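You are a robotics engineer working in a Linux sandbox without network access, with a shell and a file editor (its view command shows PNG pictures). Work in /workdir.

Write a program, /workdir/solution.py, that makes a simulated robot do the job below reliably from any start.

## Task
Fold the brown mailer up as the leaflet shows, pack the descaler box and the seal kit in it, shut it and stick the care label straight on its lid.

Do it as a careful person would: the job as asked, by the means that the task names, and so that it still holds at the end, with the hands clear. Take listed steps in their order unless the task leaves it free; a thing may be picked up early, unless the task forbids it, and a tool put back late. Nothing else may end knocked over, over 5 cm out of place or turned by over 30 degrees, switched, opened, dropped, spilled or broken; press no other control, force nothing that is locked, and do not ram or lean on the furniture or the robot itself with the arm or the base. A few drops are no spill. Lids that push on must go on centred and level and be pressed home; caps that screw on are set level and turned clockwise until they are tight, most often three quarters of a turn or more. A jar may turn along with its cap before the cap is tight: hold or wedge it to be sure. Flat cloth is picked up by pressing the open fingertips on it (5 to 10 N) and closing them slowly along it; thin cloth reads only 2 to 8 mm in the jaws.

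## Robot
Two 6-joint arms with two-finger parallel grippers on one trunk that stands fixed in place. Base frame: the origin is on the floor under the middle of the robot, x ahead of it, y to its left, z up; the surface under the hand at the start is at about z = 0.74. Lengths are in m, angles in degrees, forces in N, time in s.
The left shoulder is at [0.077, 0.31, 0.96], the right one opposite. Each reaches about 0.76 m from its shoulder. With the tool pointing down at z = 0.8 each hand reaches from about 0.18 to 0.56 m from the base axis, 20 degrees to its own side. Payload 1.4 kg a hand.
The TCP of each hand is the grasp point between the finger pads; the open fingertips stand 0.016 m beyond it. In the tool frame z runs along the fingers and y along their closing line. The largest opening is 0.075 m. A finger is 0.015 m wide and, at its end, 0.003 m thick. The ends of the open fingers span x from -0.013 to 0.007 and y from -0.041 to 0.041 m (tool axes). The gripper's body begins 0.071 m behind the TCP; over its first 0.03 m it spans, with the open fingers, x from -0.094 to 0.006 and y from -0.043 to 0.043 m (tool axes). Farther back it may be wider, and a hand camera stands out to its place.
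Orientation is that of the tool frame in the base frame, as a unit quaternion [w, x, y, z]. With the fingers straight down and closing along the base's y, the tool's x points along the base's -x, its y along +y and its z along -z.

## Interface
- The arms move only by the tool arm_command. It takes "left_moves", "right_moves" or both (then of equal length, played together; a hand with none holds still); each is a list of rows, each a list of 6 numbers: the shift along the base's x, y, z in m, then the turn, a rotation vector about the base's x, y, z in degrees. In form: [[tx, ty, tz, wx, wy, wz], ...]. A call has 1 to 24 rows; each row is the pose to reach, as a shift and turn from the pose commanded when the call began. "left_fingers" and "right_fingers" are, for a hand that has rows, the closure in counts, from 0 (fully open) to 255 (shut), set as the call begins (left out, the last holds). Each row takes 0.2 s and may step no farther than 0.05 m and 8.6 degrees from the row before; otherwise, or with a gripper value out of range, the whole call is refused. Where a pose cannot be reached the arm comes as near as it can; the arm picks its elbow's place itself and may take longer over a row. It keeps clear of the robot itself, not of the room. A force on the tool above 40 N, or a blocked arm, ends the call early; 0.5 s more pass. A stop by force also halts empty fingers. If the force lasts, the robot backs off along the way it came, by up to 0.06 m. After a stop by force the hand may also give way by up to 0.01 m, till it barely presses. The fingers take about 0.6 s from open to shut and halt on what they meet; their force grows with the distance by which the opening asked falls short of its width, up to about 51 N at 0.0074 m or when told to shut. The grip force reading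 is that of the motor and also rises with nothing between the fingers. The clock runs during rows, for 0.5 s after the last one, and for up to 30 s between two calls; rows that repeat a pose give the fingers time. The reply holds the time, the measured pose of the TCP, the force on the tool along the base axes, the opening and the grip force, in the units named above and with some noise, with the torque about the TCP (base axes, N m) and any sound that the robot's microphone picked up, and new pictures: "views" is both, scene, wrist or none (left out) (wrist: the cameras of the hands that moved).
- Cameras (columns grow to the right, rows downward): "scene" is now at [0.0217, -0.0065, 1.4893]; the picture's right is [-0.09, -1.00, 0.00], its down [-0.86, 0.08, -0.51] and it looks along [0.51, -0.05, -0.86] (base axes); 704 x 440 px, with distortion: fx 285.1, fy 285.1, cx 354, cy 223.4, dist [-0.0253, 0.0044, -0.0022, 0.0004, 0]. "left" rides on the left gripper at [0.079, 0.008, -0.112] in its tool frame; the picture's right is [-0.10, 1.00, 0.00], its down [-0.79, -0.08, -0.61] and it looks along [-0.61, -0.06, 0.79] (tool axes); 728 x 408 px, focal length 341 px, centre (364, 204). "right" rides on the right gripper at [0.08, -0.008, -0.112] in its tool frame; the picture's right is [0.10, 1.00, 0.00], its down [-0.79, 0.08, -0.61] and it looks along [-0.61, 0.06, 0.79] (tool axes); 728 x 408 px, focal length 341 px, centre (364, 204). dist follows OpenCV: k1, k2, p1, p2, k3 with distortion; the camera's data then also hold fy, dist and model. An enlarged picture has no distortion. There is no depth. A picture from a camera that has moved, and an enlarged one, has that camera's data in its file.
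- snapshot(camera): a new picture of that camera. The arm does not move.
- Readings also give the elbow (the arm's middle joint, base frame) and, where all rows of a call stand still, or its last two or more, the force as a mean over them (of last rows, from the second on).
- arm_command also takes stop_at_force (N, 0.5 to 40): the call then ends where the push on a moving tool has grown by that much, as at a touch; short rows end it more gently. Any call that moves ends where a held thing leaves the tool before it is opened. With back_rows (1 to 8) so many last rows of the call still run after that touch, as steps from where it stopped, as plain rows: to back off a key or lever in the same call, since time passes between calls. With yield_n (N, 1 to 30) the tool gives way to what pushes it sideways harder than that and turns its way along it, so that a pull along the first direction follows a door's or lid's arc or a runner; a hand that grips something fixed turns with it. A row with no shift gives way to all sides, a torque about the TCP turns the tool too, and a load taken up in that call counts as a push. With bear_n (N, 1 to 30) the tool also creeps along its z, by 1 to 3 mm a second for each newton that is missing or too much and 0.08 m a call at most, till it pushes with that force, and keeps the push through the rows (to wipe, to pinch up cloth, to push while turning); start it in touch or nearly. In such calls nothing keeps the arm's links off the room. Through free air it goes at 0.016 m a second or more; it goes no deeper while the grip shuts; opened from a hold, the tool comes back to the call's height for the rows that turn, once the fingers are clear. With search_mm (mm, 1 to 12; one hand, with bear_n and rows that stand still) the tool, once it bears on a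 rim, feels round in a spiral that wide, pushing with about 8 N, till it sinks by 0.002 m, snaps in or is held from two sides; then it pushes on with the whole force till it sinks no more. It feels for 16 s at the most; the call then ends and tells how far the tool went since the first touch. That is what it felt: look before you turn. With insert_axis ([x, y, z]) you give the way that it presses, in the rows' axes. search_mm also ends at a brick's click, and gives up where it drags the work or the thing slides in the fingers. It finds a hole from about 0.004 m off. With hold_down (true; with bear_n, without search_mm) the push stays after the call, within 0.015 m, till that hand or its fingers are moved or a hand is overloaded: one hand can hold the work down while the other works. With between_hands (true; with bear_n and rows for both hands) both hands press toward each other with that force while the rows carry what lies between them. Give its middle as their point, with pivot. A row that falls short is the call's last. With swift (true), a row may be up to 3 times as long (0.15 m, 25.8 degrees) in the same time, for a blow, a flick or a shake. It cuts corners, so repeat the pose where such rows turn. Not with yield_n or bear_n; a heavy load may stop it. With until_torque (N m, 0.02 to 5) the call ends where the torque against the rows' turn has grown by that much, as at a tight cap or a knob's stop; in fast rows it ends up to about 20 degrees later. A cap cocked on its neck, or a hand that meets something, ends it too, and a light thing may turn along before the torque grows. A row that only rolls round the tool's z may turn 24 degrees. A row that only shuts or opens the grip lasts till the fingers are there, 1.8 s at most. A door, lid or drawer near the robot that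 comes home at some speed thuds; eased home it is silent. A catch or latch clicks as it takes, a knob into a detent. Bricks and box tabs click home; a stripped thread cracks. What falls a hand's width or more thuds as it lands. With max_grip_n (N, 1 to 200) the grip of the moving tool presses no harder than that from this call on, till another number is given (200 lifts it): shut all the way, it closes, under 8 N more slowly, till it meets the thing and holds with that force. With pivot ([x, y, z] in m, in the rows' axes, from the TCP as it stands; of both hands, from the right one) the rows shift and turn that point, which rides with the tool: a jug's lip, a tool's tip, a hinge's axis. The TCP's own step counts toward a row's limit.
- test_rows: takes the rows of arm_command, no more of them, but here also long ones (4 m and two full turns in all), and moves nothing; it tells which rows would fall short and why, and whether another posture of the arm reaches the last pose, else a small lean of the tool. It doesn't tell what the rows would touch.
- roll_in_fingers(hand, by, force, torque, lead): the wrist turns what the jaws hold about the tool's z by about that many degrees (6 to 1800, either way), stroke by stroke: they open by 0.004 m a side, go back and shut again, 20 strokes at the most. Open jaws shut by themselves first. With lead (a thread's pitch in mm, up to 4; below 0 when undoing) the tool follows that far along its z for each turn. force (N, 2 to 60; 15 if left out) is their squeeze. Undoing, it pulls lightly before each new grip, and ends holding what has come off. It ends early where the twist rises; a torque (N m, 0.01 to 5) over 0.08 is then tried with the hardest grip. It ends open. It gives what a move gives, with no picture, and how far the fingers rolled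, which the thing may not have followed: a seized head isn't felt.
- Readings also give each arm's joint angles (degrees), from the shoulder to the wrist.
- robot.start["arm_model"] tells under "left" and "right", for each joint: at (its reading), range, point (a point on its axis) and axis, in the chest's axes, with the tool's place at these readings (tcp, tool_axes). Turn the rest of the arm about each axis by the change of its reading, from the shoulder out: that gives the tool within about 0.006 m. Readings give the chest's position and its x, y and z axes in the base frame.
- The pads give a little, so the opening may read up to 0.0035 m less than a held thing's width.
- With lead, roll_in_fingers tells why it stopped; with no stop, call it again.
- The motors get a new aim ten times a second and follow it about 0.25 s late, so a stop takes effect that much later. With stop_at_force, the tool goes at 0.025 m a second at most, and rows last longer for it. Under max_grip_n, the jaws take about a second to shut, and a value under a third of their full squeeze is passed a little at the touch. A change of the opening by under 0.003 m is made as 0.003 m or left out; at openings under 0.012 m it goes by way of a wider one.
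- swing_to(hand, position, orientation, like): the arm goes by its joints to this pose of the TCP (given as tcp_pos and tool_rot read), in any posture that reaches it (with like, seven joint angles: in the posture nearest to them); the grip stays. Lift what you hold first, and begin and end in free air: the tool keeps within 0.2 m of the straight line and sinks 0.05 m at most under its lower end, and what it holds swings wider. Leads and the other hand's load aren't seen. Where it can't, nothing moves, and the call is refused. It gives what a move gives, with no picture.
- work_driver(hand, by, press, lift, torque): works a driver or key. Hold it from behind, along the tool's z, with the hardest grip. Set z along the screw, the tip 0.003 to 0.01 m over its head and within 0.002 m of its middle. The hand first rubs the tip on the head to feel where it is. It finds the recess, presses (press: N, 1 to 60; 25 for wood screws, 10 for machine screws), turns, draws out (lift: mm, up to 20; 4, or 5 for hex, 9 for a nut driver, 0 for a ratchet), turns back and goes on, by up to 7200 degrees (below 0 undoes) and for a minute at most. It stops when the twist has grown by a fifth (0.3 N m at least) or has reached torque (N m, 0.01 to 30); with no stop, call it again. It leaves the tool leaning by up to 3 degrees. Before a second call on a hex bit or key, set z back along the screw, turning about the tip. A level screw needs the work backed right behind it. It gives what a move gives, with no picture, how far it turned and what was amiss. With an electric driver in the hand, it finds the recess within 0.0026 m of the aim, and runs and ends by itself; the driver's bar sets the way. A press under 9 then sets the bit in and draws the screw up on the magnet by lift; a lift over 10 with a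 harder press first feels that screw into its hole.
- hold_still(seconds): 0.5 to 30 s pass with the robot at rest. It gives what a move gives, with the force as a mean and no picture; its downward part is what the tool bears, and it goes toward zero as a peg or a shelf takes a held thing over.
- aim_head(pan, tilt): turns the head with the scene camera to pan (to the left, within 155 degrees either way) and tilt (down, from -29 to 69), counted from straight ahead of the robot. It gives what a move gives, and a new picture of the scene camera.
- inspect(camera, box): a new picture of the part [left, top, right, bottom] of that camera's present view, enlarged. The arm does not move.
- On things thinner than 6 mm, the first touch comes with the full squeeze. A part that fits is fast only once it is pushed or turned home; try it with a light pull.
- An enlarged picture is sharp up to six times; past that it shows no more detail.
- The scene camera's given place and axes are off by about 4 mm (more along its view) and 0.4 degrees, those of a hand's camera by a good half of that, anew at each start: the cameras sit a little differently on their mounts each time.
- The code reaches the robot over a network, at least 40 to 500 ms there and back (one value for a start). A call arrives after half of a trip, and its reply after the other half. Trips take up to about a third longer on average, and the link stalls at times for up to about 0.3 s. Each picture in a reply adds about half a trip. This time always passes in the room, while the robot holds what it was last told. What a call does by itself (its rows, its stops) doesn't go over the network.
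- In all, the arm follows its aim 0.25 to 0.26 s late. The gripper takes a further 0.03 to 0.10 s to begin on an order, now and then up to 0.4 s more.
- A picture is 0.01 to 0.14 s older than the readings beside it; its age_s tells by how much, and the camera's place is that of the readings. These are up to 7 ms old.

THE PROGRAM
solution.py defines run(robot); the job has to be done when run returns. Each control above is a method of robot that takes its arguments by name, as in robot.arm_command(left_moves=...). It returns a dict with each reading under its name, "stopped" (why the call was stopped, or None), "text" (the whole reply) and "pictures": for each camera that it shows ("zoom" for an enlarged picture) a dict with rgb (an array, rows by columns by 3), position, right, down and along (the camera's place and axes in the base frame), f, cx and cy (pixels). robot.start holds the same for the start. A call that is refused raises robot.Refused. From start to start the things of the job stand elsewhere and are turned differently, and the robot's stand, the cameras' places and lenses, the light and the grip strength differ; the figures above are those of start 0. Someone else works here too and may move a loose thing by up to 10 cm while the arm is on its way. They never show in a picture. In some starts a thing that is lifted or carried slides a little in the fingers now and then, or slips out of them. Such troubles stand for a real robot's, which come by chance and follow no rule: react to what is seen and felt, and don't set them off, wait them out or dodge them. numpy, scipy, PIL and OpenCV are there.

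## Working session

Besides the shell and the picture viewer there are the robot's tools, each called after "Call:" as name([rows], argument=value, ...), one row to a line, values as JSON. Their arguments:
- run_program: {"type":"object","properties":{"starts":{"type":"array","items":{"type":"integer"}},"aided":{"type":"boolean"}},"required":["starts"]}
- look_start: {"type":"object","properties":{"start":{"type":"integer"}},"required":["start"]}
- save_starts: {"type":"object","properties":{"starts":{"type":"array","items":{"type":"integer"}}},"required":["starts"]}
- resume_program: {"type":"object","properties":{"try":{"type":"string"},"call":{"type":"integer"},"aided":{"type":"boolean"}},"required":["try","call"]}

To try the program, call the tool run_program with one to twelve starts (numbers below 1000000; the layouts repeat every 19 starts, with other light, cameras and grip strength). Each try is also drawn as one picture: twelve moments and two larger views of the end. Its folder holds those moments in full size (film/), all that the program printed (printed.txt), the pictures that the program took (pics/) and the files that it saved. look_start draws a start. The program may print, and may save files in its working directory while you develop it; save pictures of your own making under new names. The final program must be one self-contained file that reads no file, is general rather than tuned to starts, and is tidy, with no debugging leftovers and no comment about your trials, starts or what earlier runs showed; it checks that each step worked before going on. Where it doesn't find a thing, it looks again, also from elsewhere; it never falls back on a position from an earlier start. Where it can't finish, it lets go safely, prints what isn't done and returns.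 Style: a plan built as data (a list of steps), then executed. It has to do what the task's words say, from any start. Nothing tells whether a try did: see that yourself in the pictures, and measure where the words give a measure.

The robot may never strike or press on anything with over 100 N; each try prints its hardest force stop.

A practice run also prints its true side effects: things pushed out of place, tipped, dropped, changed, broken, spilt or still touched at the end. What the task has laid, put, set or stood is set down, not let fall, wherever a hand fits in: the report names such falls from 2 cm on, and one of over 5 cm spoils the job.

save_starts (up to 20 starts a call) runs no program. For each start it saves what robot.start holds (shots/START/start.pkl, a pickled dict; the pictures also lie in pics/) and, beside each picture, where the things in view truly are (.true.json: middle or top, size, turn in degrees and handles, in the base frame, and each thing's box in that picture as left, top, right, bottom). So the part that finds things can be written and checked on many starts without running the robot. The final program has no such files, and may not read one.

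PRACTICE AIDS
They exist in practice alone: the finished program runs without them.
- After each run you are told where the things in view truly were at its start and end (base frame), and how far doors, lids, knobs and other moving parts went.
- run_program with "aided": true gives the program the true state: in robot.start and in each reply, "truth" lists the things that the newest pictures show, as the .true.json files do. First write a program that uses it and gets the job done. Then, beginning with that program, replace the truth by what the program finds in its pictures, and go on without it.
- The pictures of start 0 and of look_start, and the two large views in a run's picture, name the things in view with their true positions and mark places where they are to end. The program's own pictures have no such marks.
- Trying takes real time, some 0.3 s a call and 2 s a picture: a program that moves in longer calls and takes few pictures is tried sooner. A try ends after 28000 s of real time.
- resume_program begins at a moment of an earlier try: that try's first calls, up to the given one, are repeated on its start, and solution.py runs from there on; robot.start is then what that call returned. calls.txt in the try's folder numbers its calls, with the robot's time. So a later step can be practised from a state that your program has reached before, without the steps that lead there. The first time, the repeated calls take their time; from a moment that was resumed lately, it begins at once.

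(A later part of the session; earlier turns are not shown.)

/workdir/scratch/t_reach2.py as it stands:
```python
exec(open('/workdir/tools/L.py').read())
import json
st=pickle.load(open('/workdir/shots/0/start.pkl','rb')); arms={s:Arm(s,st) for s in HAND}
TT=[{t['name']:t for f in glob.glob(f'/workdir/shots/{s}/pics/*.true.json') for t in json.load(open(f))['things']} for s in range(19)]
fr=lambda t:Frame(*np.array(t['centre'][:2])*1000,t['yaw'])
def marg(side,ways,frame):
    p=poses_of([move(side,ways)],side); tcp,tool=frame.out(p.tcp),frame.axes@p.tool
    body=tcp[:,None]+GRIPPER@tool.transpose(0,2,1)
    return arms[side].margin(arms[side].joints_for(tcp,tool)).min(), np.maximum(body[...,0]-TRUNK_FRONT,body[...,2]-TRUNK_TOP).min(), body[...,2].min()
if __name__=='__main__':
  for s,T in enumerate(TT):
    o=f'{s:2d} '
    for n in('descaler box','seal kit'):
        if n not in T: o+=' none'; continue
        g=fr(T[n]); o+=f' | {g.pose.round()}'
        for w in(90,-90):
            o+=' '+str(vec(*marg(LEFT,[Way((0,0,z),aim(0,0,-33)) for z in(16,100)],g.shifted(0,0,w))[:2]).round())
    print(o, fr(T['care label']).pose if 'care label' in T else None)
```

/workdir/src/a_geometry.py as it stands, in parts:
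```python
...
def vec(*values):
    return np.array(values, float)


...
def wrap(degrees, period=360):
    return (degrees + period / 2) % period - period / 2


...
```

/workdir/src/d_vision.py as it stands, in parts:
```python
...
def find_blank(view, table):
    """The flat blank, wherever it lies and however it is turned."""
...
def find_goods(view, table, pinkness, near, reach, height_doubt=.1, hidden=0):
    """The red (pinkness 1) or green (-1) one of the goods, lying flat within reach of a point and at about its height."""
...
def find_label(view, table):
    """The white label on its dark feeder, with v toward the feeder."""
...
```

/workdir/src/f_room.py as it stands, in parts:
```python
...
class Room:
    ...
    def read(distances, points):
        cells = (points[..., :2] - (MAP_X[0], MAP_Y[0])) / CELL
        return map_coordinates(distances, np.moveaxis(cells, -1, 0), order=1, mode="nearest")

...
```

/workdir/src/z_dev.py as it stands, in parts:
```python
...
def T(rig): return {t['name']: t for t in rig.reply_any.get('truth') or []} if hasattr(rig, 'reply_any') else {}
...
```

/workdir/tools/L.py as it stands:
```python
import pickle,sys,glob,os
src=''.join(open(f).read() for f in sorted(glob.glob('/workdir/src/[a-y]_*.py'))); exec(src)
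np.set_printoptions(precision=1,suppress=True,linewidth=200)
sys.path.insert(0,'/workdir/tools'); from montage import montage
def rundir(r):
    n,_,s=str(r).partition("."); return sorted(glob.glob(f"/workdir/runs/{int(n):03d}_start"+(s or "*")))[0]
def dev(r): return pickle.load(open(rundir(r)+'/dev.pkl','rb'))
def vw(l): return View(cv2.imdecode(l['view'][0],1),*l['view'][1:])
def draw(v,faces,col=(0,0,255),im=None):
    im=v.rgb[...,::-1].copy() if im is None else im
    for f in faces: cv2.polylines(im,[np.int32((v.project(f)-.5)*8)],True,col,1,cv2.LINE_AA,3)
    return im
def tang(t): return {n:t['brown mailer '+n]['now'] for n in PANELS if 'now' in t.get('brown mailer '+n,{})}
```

```bash
cd /workdir; cat src/e_moves.py
```

```text
# ---------------------------------------------------------------- hand movements, in the mailer's frame

BLADE = vec(*[(x, way * half, -back) for x, back, half in ((6.5, 0, 1.7), (-5.5, 0, 1.7), (7, 8, 3.1), (-12.8, 8, 3.1))
              for way in (1, -1)])
LID_HINGE, LID_DEPTH, WING_HINGE = vec(0, 46, 58.5), 90.2, vec(72.8, 46, 58.5)


def resting(yaw=0):
    """Beside the mailer, clear of it however it is folded."""
    return Way((190, -20, 115), aim(yaw, 22))


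def against(point, normal, tool, force):
    """The closed fingers lying against a face of the card and pushing along its normal."""
    return Way(point - normal * ((BLADE @ tool.T @ normal).max() + HALF_CARD), tool, force * normal)


def look_up(table, value):
    """Interpolates the rows of a table by its first column."""
    keys, *columns = vec(*table).T
    return [np.interp(value, keys, column) for column in columns]


Hold = namedtuple("Hold", "at lean tilt force")
ON_FLOOR = Hold((45, 15, 3), 0, 30, 24)
BEFORE_LID = Hold((35, -12, 3), -25, 40, 24)
ON_OUTER_WALL = Hold((126, 0, 3), 0, 30, 24)
IN_TRAY = Hold((8, 3, 3), -30, 24, 15)
ON_WALL_TOP = Hold((78, -12, 60.5), -20, 30, 10)


def hold_down(side, hold):
    (u, v, z), tool = hold.at, aim(0, hold.tilt, hold.lean)
    descent = [Way((u, v, height), tool) for height in (95, z + 8, z + 5, z + 2, z, z)]
    return [move(side, [Way((140, -20, 110), tool), *descent, Way(hold.at, tool, -hold.force * Z)], 0)]


def let_go(side, hold):
    return [move(side, [hold.at[2] + 1, 95, Way((140, -20, 110), aim(0, hold.tilt, hold.lean)), resting()])]


class Flap(namedtuple("Flap", "hinge outward length yaw lean")):
    """A flap that lies on the table and is raised by its free edge."""

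    def way(self, out, up, tilt=3, push_out=0, push_up=0, jaws=0):
        along_u, along_v, _ = self.outward
        tool = aim(self.yaw, tilt * along_u + self.lean * abs(along_v), tilt * along_v - self.lean * abs(along_u))
        return Way(self.hinge + out * self.outward + up * Z, tool, push_out * self.outward + push_up * Z,
                   (0, np.sign(tool[:, 1] @ self.outward) * jaws / 2))

    def pad(self, beyond, up, push_in=0, push_up=0):
        """The outer pad of the open hand, this far beyond the free edge."""
        return self.way(self.length + beyond, up, 3, -push_in, push_up, OPEN)

    def pad_on_arc(self, angle, push=4.5, beyond=0):
        return self.pad(self.length * (cos(angle) - 1) + beyond, self.length * sin(angle),
                        push * cos(angle), -push * sin(angle) / 2)

    def pry(self, side):
        """Bends the flap up with a pad on its edge, in three ever deeper bites, so that it stays off the table."""
        pad, arc = self.pad, self.pad_on_arc
        bite = [pad(0, 0, 4.5, -3), pad(0, 0, 6, -3), pad(0, 0, 4.5)]
        rise = [arc(angle) for angle in (2, 4, 6, 8, 11, 14, 18, 22, 26, 30, 35, 40, 45)]
        return [move(side, [pad(12, 80), pad(10, 15)], OPEN),
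                move(side, [pad(8, 8), pad(4, 3), pad(4, 0, 0, -3)], step=5),
                move(side, bite + [pad(0, 2.5, 4.5)] * 2 + [pad(1, 2.5), pad(3, 0, 0, -3)], step=2),
                move(side, bite + rise[:9], step=8),
                move(side, [arc(20, 2), arc(14, 1), arc(8, 0, 1), arc(5, 0, 5), pad(3, 0, 0, -2)], step=3),
                move(side, bite + rise, step=8, wait=2),
                move(side, [arc(36, 1.5), arc(28, 1), arc(20, 0), arc(12, 0, 2), arc(8, 0, 10)], step=3),
                move(side, [80])]

    def slip_under(self, side, z=4, depth=2):
        """Brings the closed fingers under the free edge."""
        return [move(side, [self.way(self.length + 14, 80, 22)], 0),
                move(side, [self.way(self.length + 14, z + 8, 22)]),
                move(side, [self.way(self.length + 8, z, 22), self.way(self.length - depth, z, 22, -1)], step=4)]

    def behind(self, angle, tilt=22, push_in=0, push=.7, depth=9):
        """The closed fingers behind the flap when it stands at this angle."""
        slope = max(angle, 100 - tilt)
        height = HALF_CARD + self.length * sin(angle) - depth * sin(slope) - 2 * cos(slope) * (angle > 90)
        return self.way(self.length * cos(angle) - depth * cos(slope) + 2.5 * sin(slope), max(1, height), tilt,
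                        -push * sin(angle) - push_in * cos(angle), push * cos(angle) - push_in * sin(angle))


SIDE_FLAP = Flap(vec(141, -15, 0), X, 58.6, 0, 0)
FRONT_FLAP = Flap(vec(50, -46, 0), -Y, 57.8, 90, 0)
WING_FLAP = Flap(vec(72.8, 158, 0), X, 49.7, 0, 15)


def pry_side(side):
    return SIDE_FLAP.pry(side) + [move(side, [resting()])]


def pry_wing(side):
    return WING_FLAP.pry(side) + [move(side, [resting()])]


def pry_front(side):
    return [move(side, [resting(90)])] + FRONT_FLAP.pry(side) + [move(side, [resting(90), resting()])]


def lift_overhanging_front(side):
    """Where the front wall stands out over the table's edge, the fingers get under it at once."""
    rise = [FRONT_FLAP.behind(angle, push_in=1) for angle in range(10, 51, 8)]
    return ([move(side, [resting(90), Way((120, -110, 100), aim(90, 0, -22))])] + FRONT_FLAP.slip_under(side, -7, 3)
            + [move(side, rise + rise[-2:0:-1], step=6), move(side, [FRONT_FLAP.way(75, 12, 22), 90, resting(90), resting()])])


def behind_lid(angle, radius, tilt=50, push=0, u=58, lean=0):
    """The closed fingers behind the lid, which stands in line with the back wall at this angle."""
    normal = vec(0, -sin(angle), cos(angle))
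    on_lid = vec(u, 46 + radius * cos(angle), HALF_CARD + radius * sin(angle))
    return Way(on_lid - normal * (6 * sin(angle) + 2 * abs(cos(angle)) + HALF_CARD), aim(0, tilt, lean), push * normal)


def raising_lid(angle, push=.4):
    way = behind_lid(angle, np.interp(angle, (20, 70, 90, 120), (110, 105, 85, 50)),
                     np.interp(angle, (10, 40, 130, 150), (54, 50, 50, 45)), push,
                     np.interp(angle, (10, 45, 80), (75, 70, 58)), np.interp(angle, (20, 60), (-18, 0)))
    return way._replace(force=way.force + np.interp(angle, (30, 70), (-1.5, 0)) * X)


def raise_lid(side):
    """Gets under the lid by way of its wing, raises it with the back wall and lets it down again."""
    wedge = [Way((u, 156, z), aim(0, tilt, -18), -push * X) for u, z, tilt, push in ((98, 5, 46, 0), (88, 4, 52, 1), (77, 4, 54, 1.5))]
    return WING_FLAP.slip_under(side) + [
        move(side, [WING_FLAP.behind(angle, angle + 6, 1, .4) for angle in (20, 26, 32)], step=8),
        move(side, wedge, step=5),
        move(side, [raising_lid(angle) for angle in (5, 10, 15, 20, 30, 40)], step=8),
        move(side, [raising_lid(angle) for angle in (50, 60, 70, 80, 85)], step=12),
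        move(side, [behind_lid(angle, 105, u=62) for angle in range(75, 14, -10)], step=12)]


def crease_back_wall(side):
    """Folds the back wall far over, so that it springs back to upright."""
    return [move(side, [behind_lid(angle, 105, push=.2, u=62) for angle in range(25, 76, 10)]
                 + [raising_lid(angle) for angle in range(80, 131, 10)], step=12),
            move(side, [raising_lid(140, 1), raising_lid(150, 2), raising_lid(158, 3), raising_lid(165, 4)], step=10, wait=40),
            move(side, [behind_lid(angle, 48) for angle in range(150, 74, -10)], step=8),
            move(side, [Way((150, 75, 70), aim(0, 45)), Way((190, 60, 100), aim(0, 35)), resting()])]


def straighten_wing(side):
    """Bends the pried wing back, out of the way of the side wall."""
    def pinch(angle, out=41, up=115):
        lid = turn(X, np.interp(angle, (-45, 10), (4, 0))) @ turn(Z, -angle)
        return Way(vec(72.8, 46, HALF_CARD) + lid @ (out, 0, up), lid @ aim(90, 17))

    return [move(side, [Way((170, -10, 170), aim(45, 22)), pinch(27, 55, 160)], 44),
            move(side, [pinch(27)]),
            move(side, [pinch(27)], 0, wait=3),
            move(side, [pinch(angle) for angle in np.linspace(27, -38, 9)], wait=15),
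            move(side, [pinch(angle) for angle in np.linspace(-38, -8, 4)]),
            move(side, [pinch(-8)], 44, wait=2),
            move(side, [pinch(-8, 55, 165), Way((180, -10, 160), aim(60, 22)), resting()])]


def crease_front_wall(side):
    behind = FRONT_FLAP.behind
    return [move(side, [resting(90), Way((120, -110, 100), aim(90, 0, -22))])] + FRONT_FLAP.slip_under(side) + [
        move(side, [behind(angle, push_in=2) for angle in range(16, 65, 8)], step=8),
        move(side, [behind(angle) for angle in range(72, 137, 8)], step=8),
        move(side, [behind(144, push=1.5), behind(152, push=2.5), behind(160, push=3.5), behind(165, push=4)], step=8, wait=40),
        move(side, [behind(angle, push=0) for angle in range(150, 69, -10)] + [90], step=8),
        move(side, [resting(90), resting()])]


def behind_ear(end, angle, postures, radius=32, push=.45):
    """The fingers behind an ear of the back (end 1) or front (-1) wall; postures: angle, height, yaw, tilt, lean."""
    height, *posture = look_up(postures, angle)
    on_ear = vec(78.4 + radius * cos(angle), end * (46 - radius * sin(angle)), height)
    return against(on_ear, vec(-sin(angle), -end * cos(angle), 0), aim(*posture), push)


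def fold_back_ear(side):
    """Sweeps the ear in low down, where it does not jam, then higher up and far over."""
    low = (0, 7, 0, 40, 5), (34, 8, 0, 40, -5), (68, 9, 0, 45, -25), (100, 9, 0, 48, -28)
    high = ((34, 22, 0, 42, -12), (60, 22, 0, 46, -24), (90, 19, 10, 48, -30), (100, 18, 45, 45, -30),
            (112, 17, 80, 35, -28), (130, 15, 90, 5, -26), (165, 11, 90, 0, -28))
    back = (90, 6, 90, 5, -12), (120, 7, 90, 0, -20), (150, 10, 90, 0, -26)
    return [move(side, [Way(at, aim(0, 40, 5)) for at in ((165, 75, 90), (155, 75, 14))], 0),
            move(side, [Way((112, 72, 8), aim(0, 40, 5))]),
            move(side, [behind_ear(1, angle, low) for angle in np.linspace(-12, 104, 13)], wait=8),
            move(side, [behind_ear(1, angle, low, push=0) for angle in range(90, 29, -15)]),
            move(side, [behind_ear(1, angle, high) for angle in range(30, 151, 10)]),
            move(side, [behind_ear(1, angle, high, push=.9) for angle in (158, 167)], wait=20),
            move(side, [behind_ear(1, angle, back, push=0) for angle in range(150, 104, -15)] + [Way((95, -4, 8), aim(90, 5, -10))]),
            move(side, [Way((110, -10, 40), aim(90, 5, -10)), Way((130, -15, 90), aim(90, 10, -5)), resting(90), resting()])]


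def fold_front_ear(side):
    sweep = ((-10, 7, -55, 7, -10), (10, 8, -55, 7, -14), (30, 9, -48, 7, -20), (50, 10, -45, 9, -25),
             (90, 10, -45, 21, -26), (130, 8, -45, 35, -14), (150, 6, -42, 40, -6), (170, 6, -35, 35, 4))
    back = [(angle, 5, *posture) for angle, _, *posture in sweep]
    first, last = aim(-55, 7, -10), aim(-45, 21, -26)
    return [move(side, [Way((160, -70, 100), aim(-30, 10, -5)), Way((125, -80, 90), first)], 0),
            move(side, [Way((113, -76, 8), first)]),
            move(side, [behind_ear(-1, angle, sweep, 36) for angle in range(-20, 151, 10)]),
            move(side, [behind_ear(-1, angle, sweep, 36, 1) for angle in (160, 170)], wait=15),
            move(side, [behind_ear(-1, angle, back, 36, 0) for angle in range(160, 89, -14)] + [Way((100, -15, 8), last)]),
            move(side, [Way((125, -15, 90), last), resting()])]


def right_back_wall(side):
    """Nudges the back wall upright again."""
    return [move(side, [Way((190, 90, 110), aim(0, 40)), behind_lid(48, 100, u=150)], 0),
            move(side, [behind_lid(48, 100, u=62)]),
            move(side, [behind_lid(angle, 100, push=.1, u=62) for angle in (55, 65, 75, 83, 87)], step=10),
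            move(side, [behind_lid(65, 100, u=62), Way((165, 95, 110), aim(0, 45)), Way((190, 70, 110), aim(0, 35)), resting()])]


def right_front_wall(side):
    def at(u, v, z):
        return Way((u, v, z), aim(90, 0, -22))

    return [move(side, [resting(90), at(120, -100, 100), at(50, -80, 90), at(50, -76, 48)], 0),
            move(side, [at(50, -46, 48)], step=5),
            move(side, [at(50, -70, 48), at(60, -80, 90), at(120, -100, 100), resting(90), resting()])]


def behind_inner_wall(outer, inner, radius, tilt, lean=0, jaws=0, push=.2, v=-4):
    """The outer finger behind the inner wall, given the slopes of the outer and the inner wall."""
    middle, normal = (outer + inner) / 2, vec(-sin(inner), 0, cos(inner))
    top = vec(80.6 + 58.1 * cos(outer) + 2.5 * cos(middle), v, HALF_CARD + 58.1 * sin(outer) + 2.5 * sin(middle))
    return Way(top + radius * vec(cos(inner), 0, sin(inner)) - normal * (2.5 if inner < 150 else 1),
               aim(0, tilt, lean), push * normal, (0, jaws / 2))


def roll_side_wall(side):
    """Raises the side flap against the ears and turns its inner wall over them."""
    def under_edge(outer, inner, tilt):
        slope, way = max(inner, 100 - tilt), behind_inner_wall(outer, inner, 58, tilt, v=-15)
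        return way._replace(at=way.at - 10 * vec(cos(slope), 0, sin(slope)), force=way.force - .5 * X)

    rise = (32, 47, 46, 0), (42, 47, 44, -5), (52, 47, 38, -12), (62, 47, 30, -20), (72, 47, 22, -27), (82, 45, 14, -30), (88, 45, 8, -32)
    return SIDE_FLAP.slip_under(side) + [
        move(side, [under_edge(*each) for each in ((2, 16, 26), (6, 25, 32), (11, 33, 38), (17, 42, 44), (24, 49, 46))], step=8),
        move(side, [behind_inner_wall(outer, outer + 22, *rest) for outer, *rest in rise], step=10),
        move(side, [behind_inner_wall(88, 110, 45, 5, -32, 48)], 48),
        move(side, [behind_inner_wall(90, inner, 44, 0, -32, 48, .45) for inner in range(130, 211, 20)], step=10)] + squeeze_side_wall(side)


def around_side_wall(z, push=0, jaws=0):
    return Way((83 if jaws else 78.1, -4, z), aim(0, 0, -32), -push * Z, (0, -jaws / 2))


def squeeze_side_wall(side):
    return [move(side, [around_side_wall(27, jaws=32)], 32),
            move(side, [around_side_wall(20, jaws=24), around_side_wall(15, jaws=24)], 24),
            move(side, [around_side_wall(18)], 0, wait=3, grip=200)]


def drag_side_wall(side, grip):
    """Drags the squeezed double wall down, so that its tab clicks into the floor."""
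    push = 1.6 * grip
    return [move(side, [around_side_wall(18)], 0, wait=4, grip=grip),
            move(side, [around_side_wall(17, push / 2), around_side_wall(15, push), around_side_wall(12, push)], step=2, wait=2),
            move(side, [around_side_wall(14)])]


def leave_side_wall(side):
    return [move(side, [around_side_wall(14)], 26, wait=1, grip=200),
            move(side, [100, Way((170, -25, 110), aim(0, 15, -20)), resting()])]


def start_wing(side):
    """Turns the wing past the side wall's end with the lid leant back, since it may catch there."""
    def pinch(angle, lid=0, back=0):
        wing = turn(X, lid) @ turn(Z, -angle)
        tool = wing @ aim(90, 32)
        return Way(WING_HINGE + wing @ (38, 0, 55) - back * tool @ Z, tool)

    return [move(side, [Way((180, -10, 160), aim(60, 25)), pinch(-4, back=55)], 36),
            move(side, [pinch(-4)]),
            move(side, [pinch(-4)], 0, wait=3),
            move(side, [pinch(-4, -14)] + [pinch(angle, -14) for angle in range(10, 116, 15)], step=10, wait=4),
            move(side, [pinch(85, -7), pinch(55)], step=10),
            move(side, [pinch(55)], 24, wait=2),
            move(side, [pinch(55, back=50), Way((170, -10, 130), aim(60, 30)), resting(45)])]


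def fold_wing(side):
    postures = ((20, 35, 28, 0, 52, 8), (50, 31, 28, 0, 50, 2), (90, 31, 30, 0, 47, -10),
                (120, 33, 34, -3, 45, -16), (150, 35, 38, -7, 42, -22), (175, 36, 40, -11, 40, -25))

    def behind(angle, push=.4):
        radius, height, lid, tilt, lean = look_up(postures, angle)
        wing = turn(X, lid * (push > 0)) @ turn(Z, -angle)
        return against(WING_HINGE + wing @ (radius, 0, height), wing @ -Y, aim(90, tilt, lean), push)

    return [move(side, [Way((160, 40, 105), aim(90, 48, 5))], 0),
            move(side, [behind(angle) for angle in range(16, 173, 13)], wait=12),
            move(side, [behind(angle, 0) for angle in (150, 130, 110, 95)] + [Way((100, 0, 100), aim(90, 45, -10))]),
            move(side, [Way((170, -15, 120), aim(90, 30)), resting()])]


def on_tuck_flap(lid, tuck, radius, u):
    """A point of the tuck flap and the flap's turn from upright, given the angles of its and the lid's creases."""
    flap = turn(X, lid + tuck)
    return LID_HINGE + u * X + turn(X, lid) @ Z * LID_DEPTH + flap @ Z * radius, flap


def crease_tuck_flap(side):
    def pinch(lid, tuck, radius=33):
        point, flap = on_tuck_flap(lid, tuck, radius, 20)
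        return Way(point, flap @ aim(90, 25))

    return [move(side, [Way((170, -10, 200), aim(60, 22)), Way((90, 40, 235), aim(90, 25)), pinch(0, 0, 75)], 44),
            move(side, [pinch(0, 0)]),
            move(side, [pinch(0, 0)], 0, wait=3),
            move(side, [pinch(-15 * share, 90 * share) for share in np.linspace(0, 1, 9)], wait=8),
            move(side, [pinch(-5, 45)]),
            move(side, [pinch(-5, 45)], 30, wait=2),
            move(side, [pinch(-5, 45, 75), Way((170, -20, 200), aim(90, 22)), resting(90), resting()])]


def shut_lid(side, jaws=42):
    """The half open hand caps the tuck flap: the front finger steers it in, the rear one drives the lid down."""
    def cap(lid, tuck):
        point, flap = on_tuck_flap(lid, tuck, 35, 25)
        point, normal, leans = point + flap @ Y, turn(X, lid) @ Y, np.linspace(-35, 5, 81)
        rear_tips = point + jaws * turn(X, -leans) @ Y
        lean = leans[np.abs((rear_tips - LID_HINGE) @ normal - 1).argmin()] if lid > 25 else 3
        return Way(point, turn(X, -lean) @ aim(90, 25),
                   -.6 * flap @ Y - .5 * normal * (lid > 25), (6, jaws / 2))

    caps = [cap(*each) for each in ((0, 20), (2, 40), (5, 60), (8, 80), (10, 95), (14, 106), (22, 110), (32, 111),
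                                    (42, 112), (50, 112), (56, 112), (60, 112), (64, 112))]
    radius = np.linalg.norm((caps[-1].at - jaws * caps[-1].tool @ Y - LID_HINGE)[1:])

    def on_lid(lid, lean, push):
        return Way(LID_HINGE + turn(X, lid) @ (25, 1, radius), turn(X, -lean) @ aim(90, 25), -push * turn(X, lid) @ Y, (6, -jaws / 2))

    return [move(side, [resting(90), Way((170, -20, 200), aim(90, 22)), caps[0]._replace(at=caps[0].at + (0, -10, 40), force=0 * Z)], jaws),
            move(side, caps[:6]),
            move(side, caps[6:9]),
            move(side, caps[9:], step=6),
            move(side, [on_lid(66, -20, 1.5), on_lid(70, -10, 1.5), on_lid(75, -2, 1.5)], step=6),
            move(side, [on_lid(82, 2, 2), on_lid(88, 2, 2), on_lid(90, 2, 2), on_lid(90, 3, 5)], step=6, wait=3),
            move(side, [on_lid(90, 3, 0), on_lid(70, 3, 0), 110], step=5),
            move(side, [resting(90), resting()])]


def over_goods(z, lean=-33):
    return Way((0, -3, z), aim(0, 0, lean))


def take_goods(side, bottom, lean):
    """In a frame on the goods whose v runs along them."""
    return [move(side, [over_goods(45, lean)], 66),
            move(side, [over_goods(bottom + 8, lean)], step=8),
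            move(side, [over_goods(bottom + 8, lean)], 0, wait=5, grip=15),
            move(side, [over_goods(30, lean), over_goods(100, lean)])]


def over_tray(u, v, z, push=0):
    return Way((u, v, z), aim(0, 0, -33), -push * Z)


def bring_goods(side, u):
    return [move(side, [over_tray(170, -30, 100), over_tray(u, -25, 100)])]


def put_goods(side, u):
    """Sets the goods down against the back wall, which leaves the tuck flap room before them."""
    return [move(side, [over_tray(u, 3, 80)]),
            move(side, [over_tray(u, 3, 18), over_tray(u, 8, 17), over_tray(u, 7, 9, 1)], step=8),
            move(side, [over_tray(u, 7, 9.5)], 55, wait=2, grip=200),
            move(side, [over_tray(u, 5, 30), over_tray(u, -15, 100), over_tray(170, -30, 110), resting()])]


def carrying(start, goal):
    """Both hands take the shut mailer between them and slide it to another place; in its frame at the start."""
    shift, turning = start.into(goal.origin), wrap(goal.yaw - start.yaw)

    def at(side, share, u, z, push=0):
        turned = turn(Z, side * turning * share)
        return Way(share * shift * (side, 1, 0) + turned @ (u, 0, z), turn(Z, side * turning * share / 2) @ aim(0, 26, -18),
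                   -push * turned @ X)

    stages = ([(0, 115, 90), (0, 95, 28)], [(0, 83, 28), (0, 83, 28, 4)], [(share, 83, 28, 4) for share in np.linspace(0, 1, 9)],
              [(1, 86, 28), (1, 100, 30), (1, 120, 95)])
    return [Move({side: [at(side, *each) for each in stage] for side in HAND}, 0, step)
            for stage, step in zip(stages, (25, 5, 15, 15))]


LABEL_ON_LID = vec(20, 0, 60)


class LabelGrip(namedtuple("LabelGrip", "swing slope")):
    """The right hand comes at the label's front edge sloping down, and swung to the left."""

    def way(self, at, v, z):
        return Way(at + vec(0, v, z), turn(X, -self.slope) @ turn(Z, self.swing) @ aim(-90, 0, -90))

    def approach(self, at):
        return [move(RIGHT, [self.way(at, -15, 65), self.way(at, -35, 25)], 22)]

    def peel(self, at):
        return [move(RIGHT, [self.way(at, -35, 7)]),
                move(RIGHT, [self.way(at, -10, 0)], step=6),
                move(RIGHT, [self.way(at, -10, 1)], 0, wait=4),
                move(RIGHT, [self.way(at, -12, 11), self.way(at, -14, 21), self.way(at, -15, 65)], step=5)]

    def lay(self, at):
        """The left hand pins the label to the lid while the gluey right finger is drawn out from under it."""
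        def pin(u, z, push=0):
            return Way((u - at[0], at[1] + 5, at[2] + z), aim(90, 35, 10), -push * Z)

        return [Move({RIGHT: [self.way(at, -15, 70)], LEFT: [pin(120, 70)]}, 0),
                move(RIGHT, [self.way(at, -11, 18)], step=10),
                move(RIGHT, [self.way(at, -16, 2)], step=3, wait=2),
                move(LEFT, [pin(22, 30), pin(22, 8)]),
                move(LEFT, [pin(22, 1), pin(22, 1, 10)], step=4),
                move(RIGHT, [self.way(at, -14, 8)], 12, wait=2),
                move(RIGHT, [self.way(at, -38, 8)], step=3),
                move(RIGHT, [self.way(at, -40, 40), self.way(at, -15, 70)], step=8),
                move(LEFT, [pin(22, 2), pin(22, 30), pin(150, 70)])]


def press_label(side, at):
    """Dabs the label all over, from its middle outward."""
    spots = sorted(grid([-32, -11, 11, 32], [-17, 0, 17], [0]), key=lambda spot: abs(spot[0]))
    dabs = [Way((at + spot) * (side, 1, 1) + z * Z, aim(0, 15, -15), -push * Z)
            for spot in spots for z, push in ((6, 0), (.5, 4), (.5, 4), (6, 0))]
    return [move(side, [Way((100, 0, 120), aim(0, 15, -15)), dabs[0]._replace(at=dabs[0].at + 25 * Z)], 0),
            move(side, dabs, step=12), move(side, [110, resting()])]


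def shove_board(distance, yaw, lean):
    """In a frame on the board's edge whose -u is the way that the left hand pushes it."""
    stages = [(-10, 90)], [(-10, 10)], [(-8, 5), (distance, 5), (distance - 6, 6)], [(distance - 10, 110)]
    return [move(LEFT, [Way((u, 0, z), aim(yaw, 0, lean), touch=(6 * (yaw > 0), 0)) for u, z in stage], 0, step=step)
            for stage, step in zip(stages, (25, 25, 4, 25))]


def pin_down(side, at, lean):
    return [move(side, [Way(at + z * Z, aim(0, 10, lean), -push * Z) for z, push in stage], 0)
            for stage in ([(90, 0)], [(9, 0), (2.5, 0), (2.5, 15)], [(3, 0), (110, 0)])]
```

```bash
cd /workdir; cat src/z_dev.py; ls scratch tools exp; cat scratch/t_vis.py scratch/t_plan.py
```

```text
# ---- development harness
import pickle, time, traceback, os
np.set_printoptions(precision=1, suppress=True, linewidth=200)
SHORT = lambda n: ''.join(w[0] for w in n.split()) if ' ' in n else n
DEV = dict(calls=0, looks=[], t0=time.time(), log=[], step='')
def T(rig): return {t['name']: t for t in rig.reply_any.get('truth') or []} if hasattr(rig, 'reply_any') else {}
_call = Rig.call
def call(self, name, **k):
    DEV['calls'] += 1; r = _call(self, name, **k); self.reply_any = {'truth': r.get('truth')}
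    extra = [l for l in r.get('text', '').split('\n') if re.search('heard|short|reach|meet|leant|stopped in', l)]
    if extra: print('   !', DEV['calls'], ' / '.join(extra)[:230])
    DEV['log'].append((DEV['calls'], DEV['step'], name, {a: b for a, b in k.items() if 'moves' not in a}, {a: b for a, b in r.items() if a not in ('pictures',)}, {s: self.arms[s].true_pose(self.read_joints(s)) for s in HAND}, {s: self.arms[s].true_pose(self.joints[s]) for s in HAND}))
    for t in r.get('truth') or []:
        if 'centre' in t and not t['name'].startswith('brown mailer ') and t['name'] in ('brown mailer', 'seal kit', 'descaler box', 'care label', 'care set board', 'label feeder'):
            c = np.array(t['centre']) * 1000; o = DEV.setdefault('where', {}).get(t['name']); DEV['where'][t['name']] = c; DEV.setdefault('first', {}).setdefault(t['name'], c); DEV.setdefault('last', {})[t['name']] = t
            near = min(np.linalg.norm(self.reading(s)[0] + TABLE_TOP - c) for s in HAND)
            if o is not None and np.linalg.norm(c - o) > 8 and (t['name'] in ('care set board', 'label feeder') or near > 40) and not ('slide' in DEV['step'] and t['name'] == 'brown mailer' and name == 'arm_command' and len(k) > 3): DEV.setdefault('moved', []).append(f"#{DEV['calls']} {t['name']} {(c - o).round()} near {near:.0f} in {DEV['step']}")
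    DEV.setdefault('angles', {}).update(true_angles(T(self)))
    return r
Rig.call = call
def true_angles(t):
    a = {n: t['brown mailer ' + n] for n in PANELS if 'brown mailer ' + n in t}
    return {n: v['now'] for n, v in a.items() if 'now' in v}
_fm = find_mailer
def find_mailer(view, table, on_table, frame, expected, loose, locked):
    t0 = time.time(); out = _fm(view, table, on_table, frame, expected, loose, locked); t = T(DEV['job'].rig); ta = DEV.get('angles', {}); m = t.get('brown mailer')
    e = vec(*(out[0].origin[:2] - np.array(m['centre'][:2]) * 1000), wrap(out[0].yaw - m['yaw'])) if m else None
    print(f"  #{DEV['calls']} {out[0].pose} e{e} s{out[2]:.2f}", ' '.join(f"{SHORT(n)}={out[1].get(n, 0):.0f}/{ta.get(n, np.nan):.0f}" for n in PANELS if n in loose or abs(ta.get(n, out[1].get(n, 0)) - out[1].get(n, 0)) > (13 if 'inner' in n or 'top' in n else 6)))
    DEV['looks'].append(dict(call=DEV['calls'], step=DEV['step'], view=tuple(view), table=table, frame=frame.pose, expected=expected, former=dict(DEV['job'].angles), loose=loose, locked=set(locked), truth=t, out=(out[0].pose, out[1], out[2])))
    return out
_Room = Room.__init__
def room_init(self, view, table, mailer, goods, label):
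    goods = list(goods); _Room(self, view, table, mailer, goods, label)
    DEV.setdefault('rooms', []).append(dict(view=tuple(view), table=table, frame=DEV['job'].frame.pose, goods=[g.pose for g in goods], label=label and label.pose, truth=T(DEV['job'].rig)))
Room.__init__ = room_init
_wp = Room.work_place
def work_place(self, arms, poses, now):
    g = _wp(self, arms, poses, now); print('  goal', g.pose, self.blank_margins(g), *(self.hand_margins(arms[s], poses[s], g) for s in HAND), f'{self.work_strain(arms, poses, g):.2f} now {self.work_strain(arms, poses, now):.2f}'); return g
Room.work_place = work_place
_sight = Arm.sight
def sight(self, view, joints, faces):
    before = self.true_pose(joints)[0]; b = self.true_view(view, joints); ok = _sight(self, view, joints, faces)
    if ok: s = self.sightings[-1]; a = self.true_view(view, joints); d = lambda v: np.linalg.norm(s.place + s.axes @ v.axes.T @ (before - v.place) - before); print(f' cal {d(b):.1f}>{d(a):.1f}', end='')
    else: print(' cal X', end='')
    return ok
Arm.sight = sight
def plain(o):
    if isinstance(o, tuple) and hasattr(o, '_fields'): return ('NT', type(o).__name__, [plain(v) for v in o])
    if isinstance(o, (list, tuple)): return type(o)(plain(v) for v in o)
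    if isinstance(o, dict): return {k: plain(v) for k, v in o.items()}
    if type(o).__name__ in ('Job', 'Rig', 'Arm', 'Room', 'Frame'): return ('OB', type(o).__name__, {k: plain(v) for k, v in o.__dict__.items() if k not in ('robot', 'reply')})
    return o
def unplain(o):
    if isinstance(o, tuple) and len(o) == 3 and isinstance(o[0], str) and o[0] == 'NT': return globals()[o[1]](*map(unplain, o[2]))
    if isinstance(o, tuple) and len(o) == 3 and isinstance(o[0], str) and o[0] == 'OB': c = globals()[o[1]]; x = c.__new__(c); x.__dict__.update(unplain(o[2])); return x
    if isinstance(o, (list, tuple)): return type(o)(unplain(v) for v in o)
    if isinstance(o, dict): return {k: unplain(v) for k, v in o.items()}
    return o
def tr(job, *names):
    t = T(job.rig); return ' '.join(f"{n[:4]} {job.frame.into(np.array(t[n]['centre']) * 1000 - TABLE_TOP).round()} y{wrap(t[n]['yaw'] - job.frame.yaw):.0f} t{t[n]['tilt']}" for n in names or ('seal kit', 'descaler box', 'care label') if n in t)
def keep(job, tag, side=None, names=()):
    v = job.hand_view(side) if side else job.close_up(job.frame, job.angles); a = job.rig.arms[side or 1]
    pickle.dump(dict(view=tuple(v), truth=T(job.rig), frame=job.frame.pose, table=job.table, pose=a.true_pose(job.rig.read_joints(side or 1))), open(f'k_{tag}.pkl', 'wb'))
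    print(' #', DEV['calls'], tag, tr(job, *names), 'w', round(job.rig.opening(-1), 1), round(job.rig.opening(1), 1))
def stepwise(job, moves, frame=None, tag=None, every=0):
    frame = frame or job.frame; n = 0
    for m in moves:
        (side, ways), = m.ways.items()
        for k, w in enumerate(ways):
            job.rig.play([m._replace(ways={side: [w]}, wait=m.wait * (k == len(ways) - 1))], frame); n += 1
            if every and n % every == 0: keep(job, f'{tag}{n}'); keep(job, f'{tag}{n}h', side)
def dump(job, tag): pickle.dump((DEV['step'], DEV['calls'], plain(job)), open(f"{tag}_{DEV['calls']}.pkl", 'wb'))
def steps(job, first, last):
    for s in PLAN[[first in s.task for s in PLAN].index(True):[last in s.task for s in PLAN].index(True) + 1]:
        DEV['step'] = s.task; print(s.task); s.action(job, *s.arguments)
def run(robot):
    first = 0
    if RESUME:
        task, DEV['calls'], job = pickle.load(open('/workdir/runs/' + RESUME, 'rb')); job = unplain(job); job.rig.robot, job.rig.reply = robot, robot.start
        first = [s.task for s in PLAN].index(FROM or task) + (not FROM)
        job.__dict__ = {**Job(robot).__dict__, **job.__dict__}; job.rig.__dict__ = {**Rig(robot).__dict__, **job.rig.__dict__}
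    else: job = Job(robot)
    DEV['job'] = job; end = 'DONE'
    try:
        if 'experiment' in globals(): experiment(job); return
        for n, step in list(enumerate(PLAN))[first:]:
            DEV['step'] = step.task; print(f'\n[{n}] {step.task}', end=''); step.action(job, *step.arguments)
            pickle.dump((step.task, DEV['calls'], plain(job)), open(f"s{n:02d}_{DEV['calls']}.pkl", 'wb'))
            if UNTIL and UNTIL in step.task: break
    except Trouble as e: end = f'TROUBLE in [{n}] {DEV["step"]}: {e}' if 'experiment' not in globals() else f'TROUBLE {e}'
    except Exception: end = 'CRASH ' + traceback.format_exc()[-700:]
    finally:
        pickle.dump((DEV['step'], DEV['calls'], plain(job)), open(f"end_{DEV['calls']}.pkl", 'wb'))
        for l in DEV['looks'] + DEV.get('rooms', []): l['view'] = (cv2.imencode('.png', l['view'][0])[1],) + l['view'][1:]
        pickle.dump({k: DEV.get(k) for k in ('looks', 'rooms', 'log')}, open('dev.pkl', 'wb'))
        print('MOVED', *DEV.get('moved', []), sep='\n  ')
        L = DEV.get('last', {}); summary = ''
        if 'brown mailer' in L:
            m = L['brown mailer']; F = Frame(*np.array(m['centre'][:2]) * 1000, m['yaw'])
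            summary = f'box {F.pose} ' + ' '.join(f"{n[:4]} {F.into(np.array(L[n]['centre']) * 1000 - TABLE_TOP).round()} y{wrap(L[n]['yaw'] - F.yaw):.0f} t{L[n]['tilt']}" for n in ('seal kit', 'descaler box', 'care label') if n in L)
            summary += ' ' + ' '.join(f'{SHORT(n)}={v:.0f}' for n, v in DEV['angles'].items() if abs(v - 90) > 3.5 and abs(v) > 2)
        print('\n' + '=' * PAD + '\n', end, 'calls', DEV['calls'], 'real', round(time.time() - DEV['t0']), 'sim', job.rig.reply['t'], 'clicks', job.rig.clicks, summary)
exp:
e1.py
e10.py
e11.py
e12.py
e13.py
e14.py
e15.py
e16.py
e17.py
e18.py
e19.py
e2.py
e20.py
e21.py
e22.py
e23.py
e24.py
e25.py
e26.py
e27.py
e28.py
e29.py
e3.py
e30.py
e31.py
e32.py
e33.py
e34.py
e35.py
e36.py
e37.py
e38.py
e39.py
e4.py
e40.py
e5.py
e6.py
e7.py
e8.py
e9.py
n1.py
n2.py
n3.py
n4.py
w1.py
w2.py

scratch:
a.png
b.png
calib.pkl
col.py
ear.py
ear2.py
est.pkl
f_0_left.png
f_0_right.png
f_10_left.png
f_10_right.png
f_11_left.png
f_11_right.png
f_12_left.png
f_12_right.png
f_13_left.png
f_13_right.png
f_14_left.png
f_14_right.png
f_15_left.png
f_15_right.png
f_16_left.png
f_16_right.png
f_17_left.png
f_17_right.png
f_18_left.png
f_18_right.png
f_1_left.png
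f_1_right.png
f_2_left.png
f_2_right.png
f_3_left.png
f_3_right.png
f_4_left.png
f_4_right.png
f_5_left.png
f_5_right.png
f_6_left.png
f_6_right.png
f_7_left.png
f_7_right.png
f_8_left.png
f_8_right.png
f_9_left.png
f_9_right.png
gd.pkl
gs.pkl
lab_ik.py
lay.py
m.png
m0.png
m1.png
m1.py
p1.py
reach.py
t.py
t_arm.py
t_board.py
t_e2.py
t_est.py
t_goods.py
t_lab.py
t_look.py
t_plan.py
t_port.py
t_reach2.py
t_reach3.py
t_track.py
t_vis.py
top.py
x4_old.py

tools:
L.py
calib_fit.py
calib_study.py
chk.py
fresh.py
geo.py
gfit.py
gfit2.py
gfit3.py
lg.py
ll.py
montage.py
ta.py
tl.py
util.py
vk.py
vl.py
vr.py
exec(open('/workdir/tools/L.py').read())
import json,time
def err(f,T,n,per=360):
    if f is None: return 'none'
    if n not in T: return f'?{f.pose}'
    return vec(*(f.origin[:2]-np.array(T[n]['centre'][:2])*1000),wrap(f.yaw-T[n]['yaw'],per))
def test(tag,v,tb,T):
    t0=time.time(); b=find_blank(v,tb); t1=time.time(); r=find_goods(v,tb,1,8); g=find_goods(v,tb,-1,8); l=find_label(v,tb)
    print(tag,err(b,T,'brown mailer'),'red',err(r[0],T,'seal kit',180),f'{r[2]:.2f}','grn',err(g[0],T,'descaler box',180),f'{g[2]:.2f}','lab',err(l[0],T,'care label'),f'{l[2]:.2f}',round(t1-t0,1))
if len(sys.argv)>1:
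    for r in sys.argv[1:]:
        D=dev(r)
        for l in D.get('rooms') or []: test(r,vw(l),l['table'],l['truth'])
else:
  for s in range(19):
    st=pickle.load(open(f'/workdir/shots/{s}/start.pkl','rb')); v=View.of(st['pictures']['scene'])
    test(s,v,table_hue(v),{t['name']:t for f in glob.glob(f'/workdir/shots/{s}/pics/*.true.json') for t in json.load(open(f))['things']})
exec(open('/workdir/scratch/t_reach2.py').read().split("if __name__")[0])
import time
l=dev(68)['rooms'][-1]; v=vw(l); R=Room(v,l['table'],mailer_faces(Frame(*l['frame']),{}),[],None); R.to_things[:]=500; R.to_tall_things[:]=500
for s,T in enumerate(TT):
    t0=time.time(); L=fr(T['care label']); now=Frame(385,-60,-92); g,p=R.label_grip_and_place(arms,L,now); M=g.lay(LABEL_ON_LID)+press_label(LEFT,LABEL_ON_LID)
    print(s,tuple(g),p.pose,R.hand_margins(arms[1],poses_of(g.approach(75*Z)+g.peel(75*Z),1),L)[:2],*[R.hand_margins(arms[k],poses_of(M,k),p)[:2] for k in HAND],*[R.hand_margins(arms[k],poses_of(carrying(now,p),k),now)[:2] for k in HAND],round(time.time()-t0,1),end=' ')
    e,d=way_off_blank(board_under([fr(T['descaler box']),fr(T['seal kit'])]),fr(T['brown mailer'])); print(round(d),e.pose if d>8 else '')
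```

```bash
cd /workdir; cat tools/L.py; cat > scratch/t_vis.py <<'E'
exec(open('/workdir/tools/L.py').read())
import json,time
def err(f,T,n,per=360):
    if f is None: return 'none'
    if n not in T: return f'?{f.pose}'
    return vec(*(f.origin[:2]-np.array(T[n]['centre'][:2])*1000),wrap(f.yaw-T[n]['yaw'],per))
def test(tag,v,tb,T):
    t0=time.time(); b=find_blank(v,tb); t1=time.time(); r=find_goods(v,tb,1,*ANYWHERE); g=find_goods(v,tb,-1,*ANYWHERE); l=find_label(v,tb)
    print(tag,err(b[0],T,'brown mailer'),f'{b[2]:.2f}','red',err(r[0],T,'seal kit',180),f'{r[2]:.2f}','grn',err(g[0],T,'descaler box',180),f'{g[2]:.2f}','lab',err(l[0],T,'care label'),f'{l[2]:.2f}',round(t1-t0,1))
for r in sys.argv[1:]:
    D=dev(r)
    for l in (D.get('rooms') or [])[:3]: test(r,vw(l),l['table'],l['truth'])
E
python3 scratch/t_vis.py 78.0 78.3 78.5 78.9 68 2>&1 | tail -20; cat scratch/t_reach2.py | head -20; nproc
```

```text
import pickle,sys,glob,os
src=''.join(open(f).read() for f in sorted(glob.glob('/workdir/src/[a-y]_*.py'))); exec(src)
np.set_printoptions(precision=1,suppress=True,linewidth=200)
sys.path.insert(0,'/workdir/tools'); from montage import montage
def rundir(r):
    n,_,s=str(r).partition("."); return sorted(glob.glob(f"/workdir/runs/{int(n):03d}_start"+(s or "*")))[0]
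def dev(r): return pickle.load(open(rundir(r)+'/dev.pkl','rb'))
def vw(l): return View(cv2.imdecode(l['view'][0],1),*l['view'][1:])
def draw(v,faces,col=(0,0,255),im=None):
    im=v.rgb[...,::-1].copy() if im is None else im
    for f in faces: cv2.polylines(im,[np.int32((v.project(f)-.5)*8)],True,col,1,cv2.LINE_AA,3)
    return im
def tang(t): return {n:t['brown mailer '+n]['now'] for n in PANELS if 'now' in t.get('brown mailer '+n,{})}
78.0 [-0.   4.6  0. ] 0.99 red [-1.4  3.3  0.4] 0.71 grn [1.2 4.8 0.7] 0.64 lab [-0.5  5.9  0.2] 0.98 0.4
78.0 [ 0.1  7.7 -0. ] 0.98 red [-0.5  6.6  0.3] 0.70 grn [1.9 7.9 0.6] 0.64 lab [-0.9  9.7  0.1] 1.00 0.3
78.0 [-0.1  7.3 -0.5] 1.00 red [-0.9  6.3  0.4] 0.73 grn [2.1 7.2 0.5] 0.64 lab [-0.9  9.8  0. ] 1.00 0.3
78.3 [ 1.7 -0.6 -0.2] 0.94 red [2.4 1.  0.6] 0.83 grn [2.3 2.  2.3] 0.76 lab [ 0.9 -3.4  0.1] 1.00 0.4
78.3 [-1.6 -1.  -0.3] 0.96 red [-2.3 -4.1  0.6] 0.79 grn [-2.4 -4.4  2.8] 0.69 lab [-2.7 -0.2 -0.8] 1.00 0.3
78.3 [-1.1 -1.1 -0.4] 0.81 red [-2.3 -4.   0.6] 0.79 grn [-2.4 -4.3  2.8] 0.70 lab [-2.7 -0.2 -0.8] 1.00 0.3
78.5 [ 4.6 -7.   0. ] 0.94 red [-0.2 -7.6  2.1] 0.55 grn [ 0.9 -6.3  3.2] 0.63 lab [ 6.2 -7.5  0.3] 0.61 0.3
78.5 [ 3.2  1.6 -0.2] 0.94 red [0.2 1.4 5.2] 0.61 grn [0.4 1.4 3.2] 0.63 lab [2.2 3.5 0. ] 0.85 0.4
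78.5 [ 2.4  1.6 -0.2] 0.95 red [-1.   0.6  2.9] 0.50 grn [0.3 1.5 3.5] 0.62 lab [2.3 3.5 0. ] 0.85 0.3
78.9 [-2.1  8.8  0.2] 0.87 red [-2.7  7.7 -0.9] 0.82 grn [-1.9  7.6 -1.9] 0.78 lab [-2.4  9.4  0. ] 0.99 0.3
78.9 [-6.   6.2  0.3] 0.87 red [-7.3  3.5 -1. ] 0.75 grn [-7.   3.6 -2.2] 0.72 lab [-5.9  8.   0.2] 0.99 0.3
78.9 [-6.3  6.3  0.4] 0.82 red [-7.3  3.6 -0.8] 0.76 grn [-6.9  3.7 -2.2] 0.71 lab [-5.9  8.   0.2] 0.99 0.2
68 [ 5.4  0.8 -0.2] 1.00 red [ 5.3 -1.2  0.8] 0.72 grn [ 5.5 -1.3 -1.6] 0.69 lab [4.9 2.2 0.7] 0.74 0.3
68 [ 0.9 -1.1 -0.1] 1.00 red [-0.8 -4.6  0.5] 0.70 grn [ 0.  -4.6 -3. ] 0.66 lab [0.9 2.1 0.6] 0.76 0.3
68 [ 0.4 -1.4  0.2] 1.00 red [-0.8 -4.6 -0.2] 0.67 grn [ 0.1 -4.6 -3.1] 0.66 lab [1.8 0.4 0.2] 0.91 0.3
exec(open('/workdir/tools/L.py').read())
import json
st=pickle.load(open('/workdir/shots/0/start.pkl','rb')); arms={s:Arm(s,st) for s in HAND}
TT=[{t['name']:t for f in glob.glob(f'/workdir/shots/{s}/pics/*.true.json') for t in json.load(open(f))['things']} for s in range(19)]
fr=lambda t:Frame(*np.array(t['centre'][:2])*1000,t['yaw'])
def marg(side,ways,frame):
    p=poses_of([move(side,ways)],side); tcp,tool=frame.out(p.tcp),frame.axes@p.tool
    body=tcp[:,None]+GRIPPER@tool.transpose(0,2,1)
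    return arms[side].margin(arms[side].joints_for(tcp,tool)).min(), np.maximum(body[...,0]-TRUNK_FRONT,body[...,2]-TRUNK_TOP).min(), body[...,2].min()
if __name__=='__main__':
  for s,T in enumerate(TT):
    o=f'{s:2d} '
    for n in('descaler box','seal kit'):
        if n not in T: o+=' none'; continue
        g=fr(T[n]); o+=f' | {g.pose.round()}'
        for w in(90,-90):
            o+=' '+str(vec(*marg(LEFT,[Way((0,0,z),aim(0,0,-33)) for z in(16,100)],g.shifted(0,0,w))[:2]).round())
    print(o, fr(T['care label']).pose if 'care label' in T else None)
2
```

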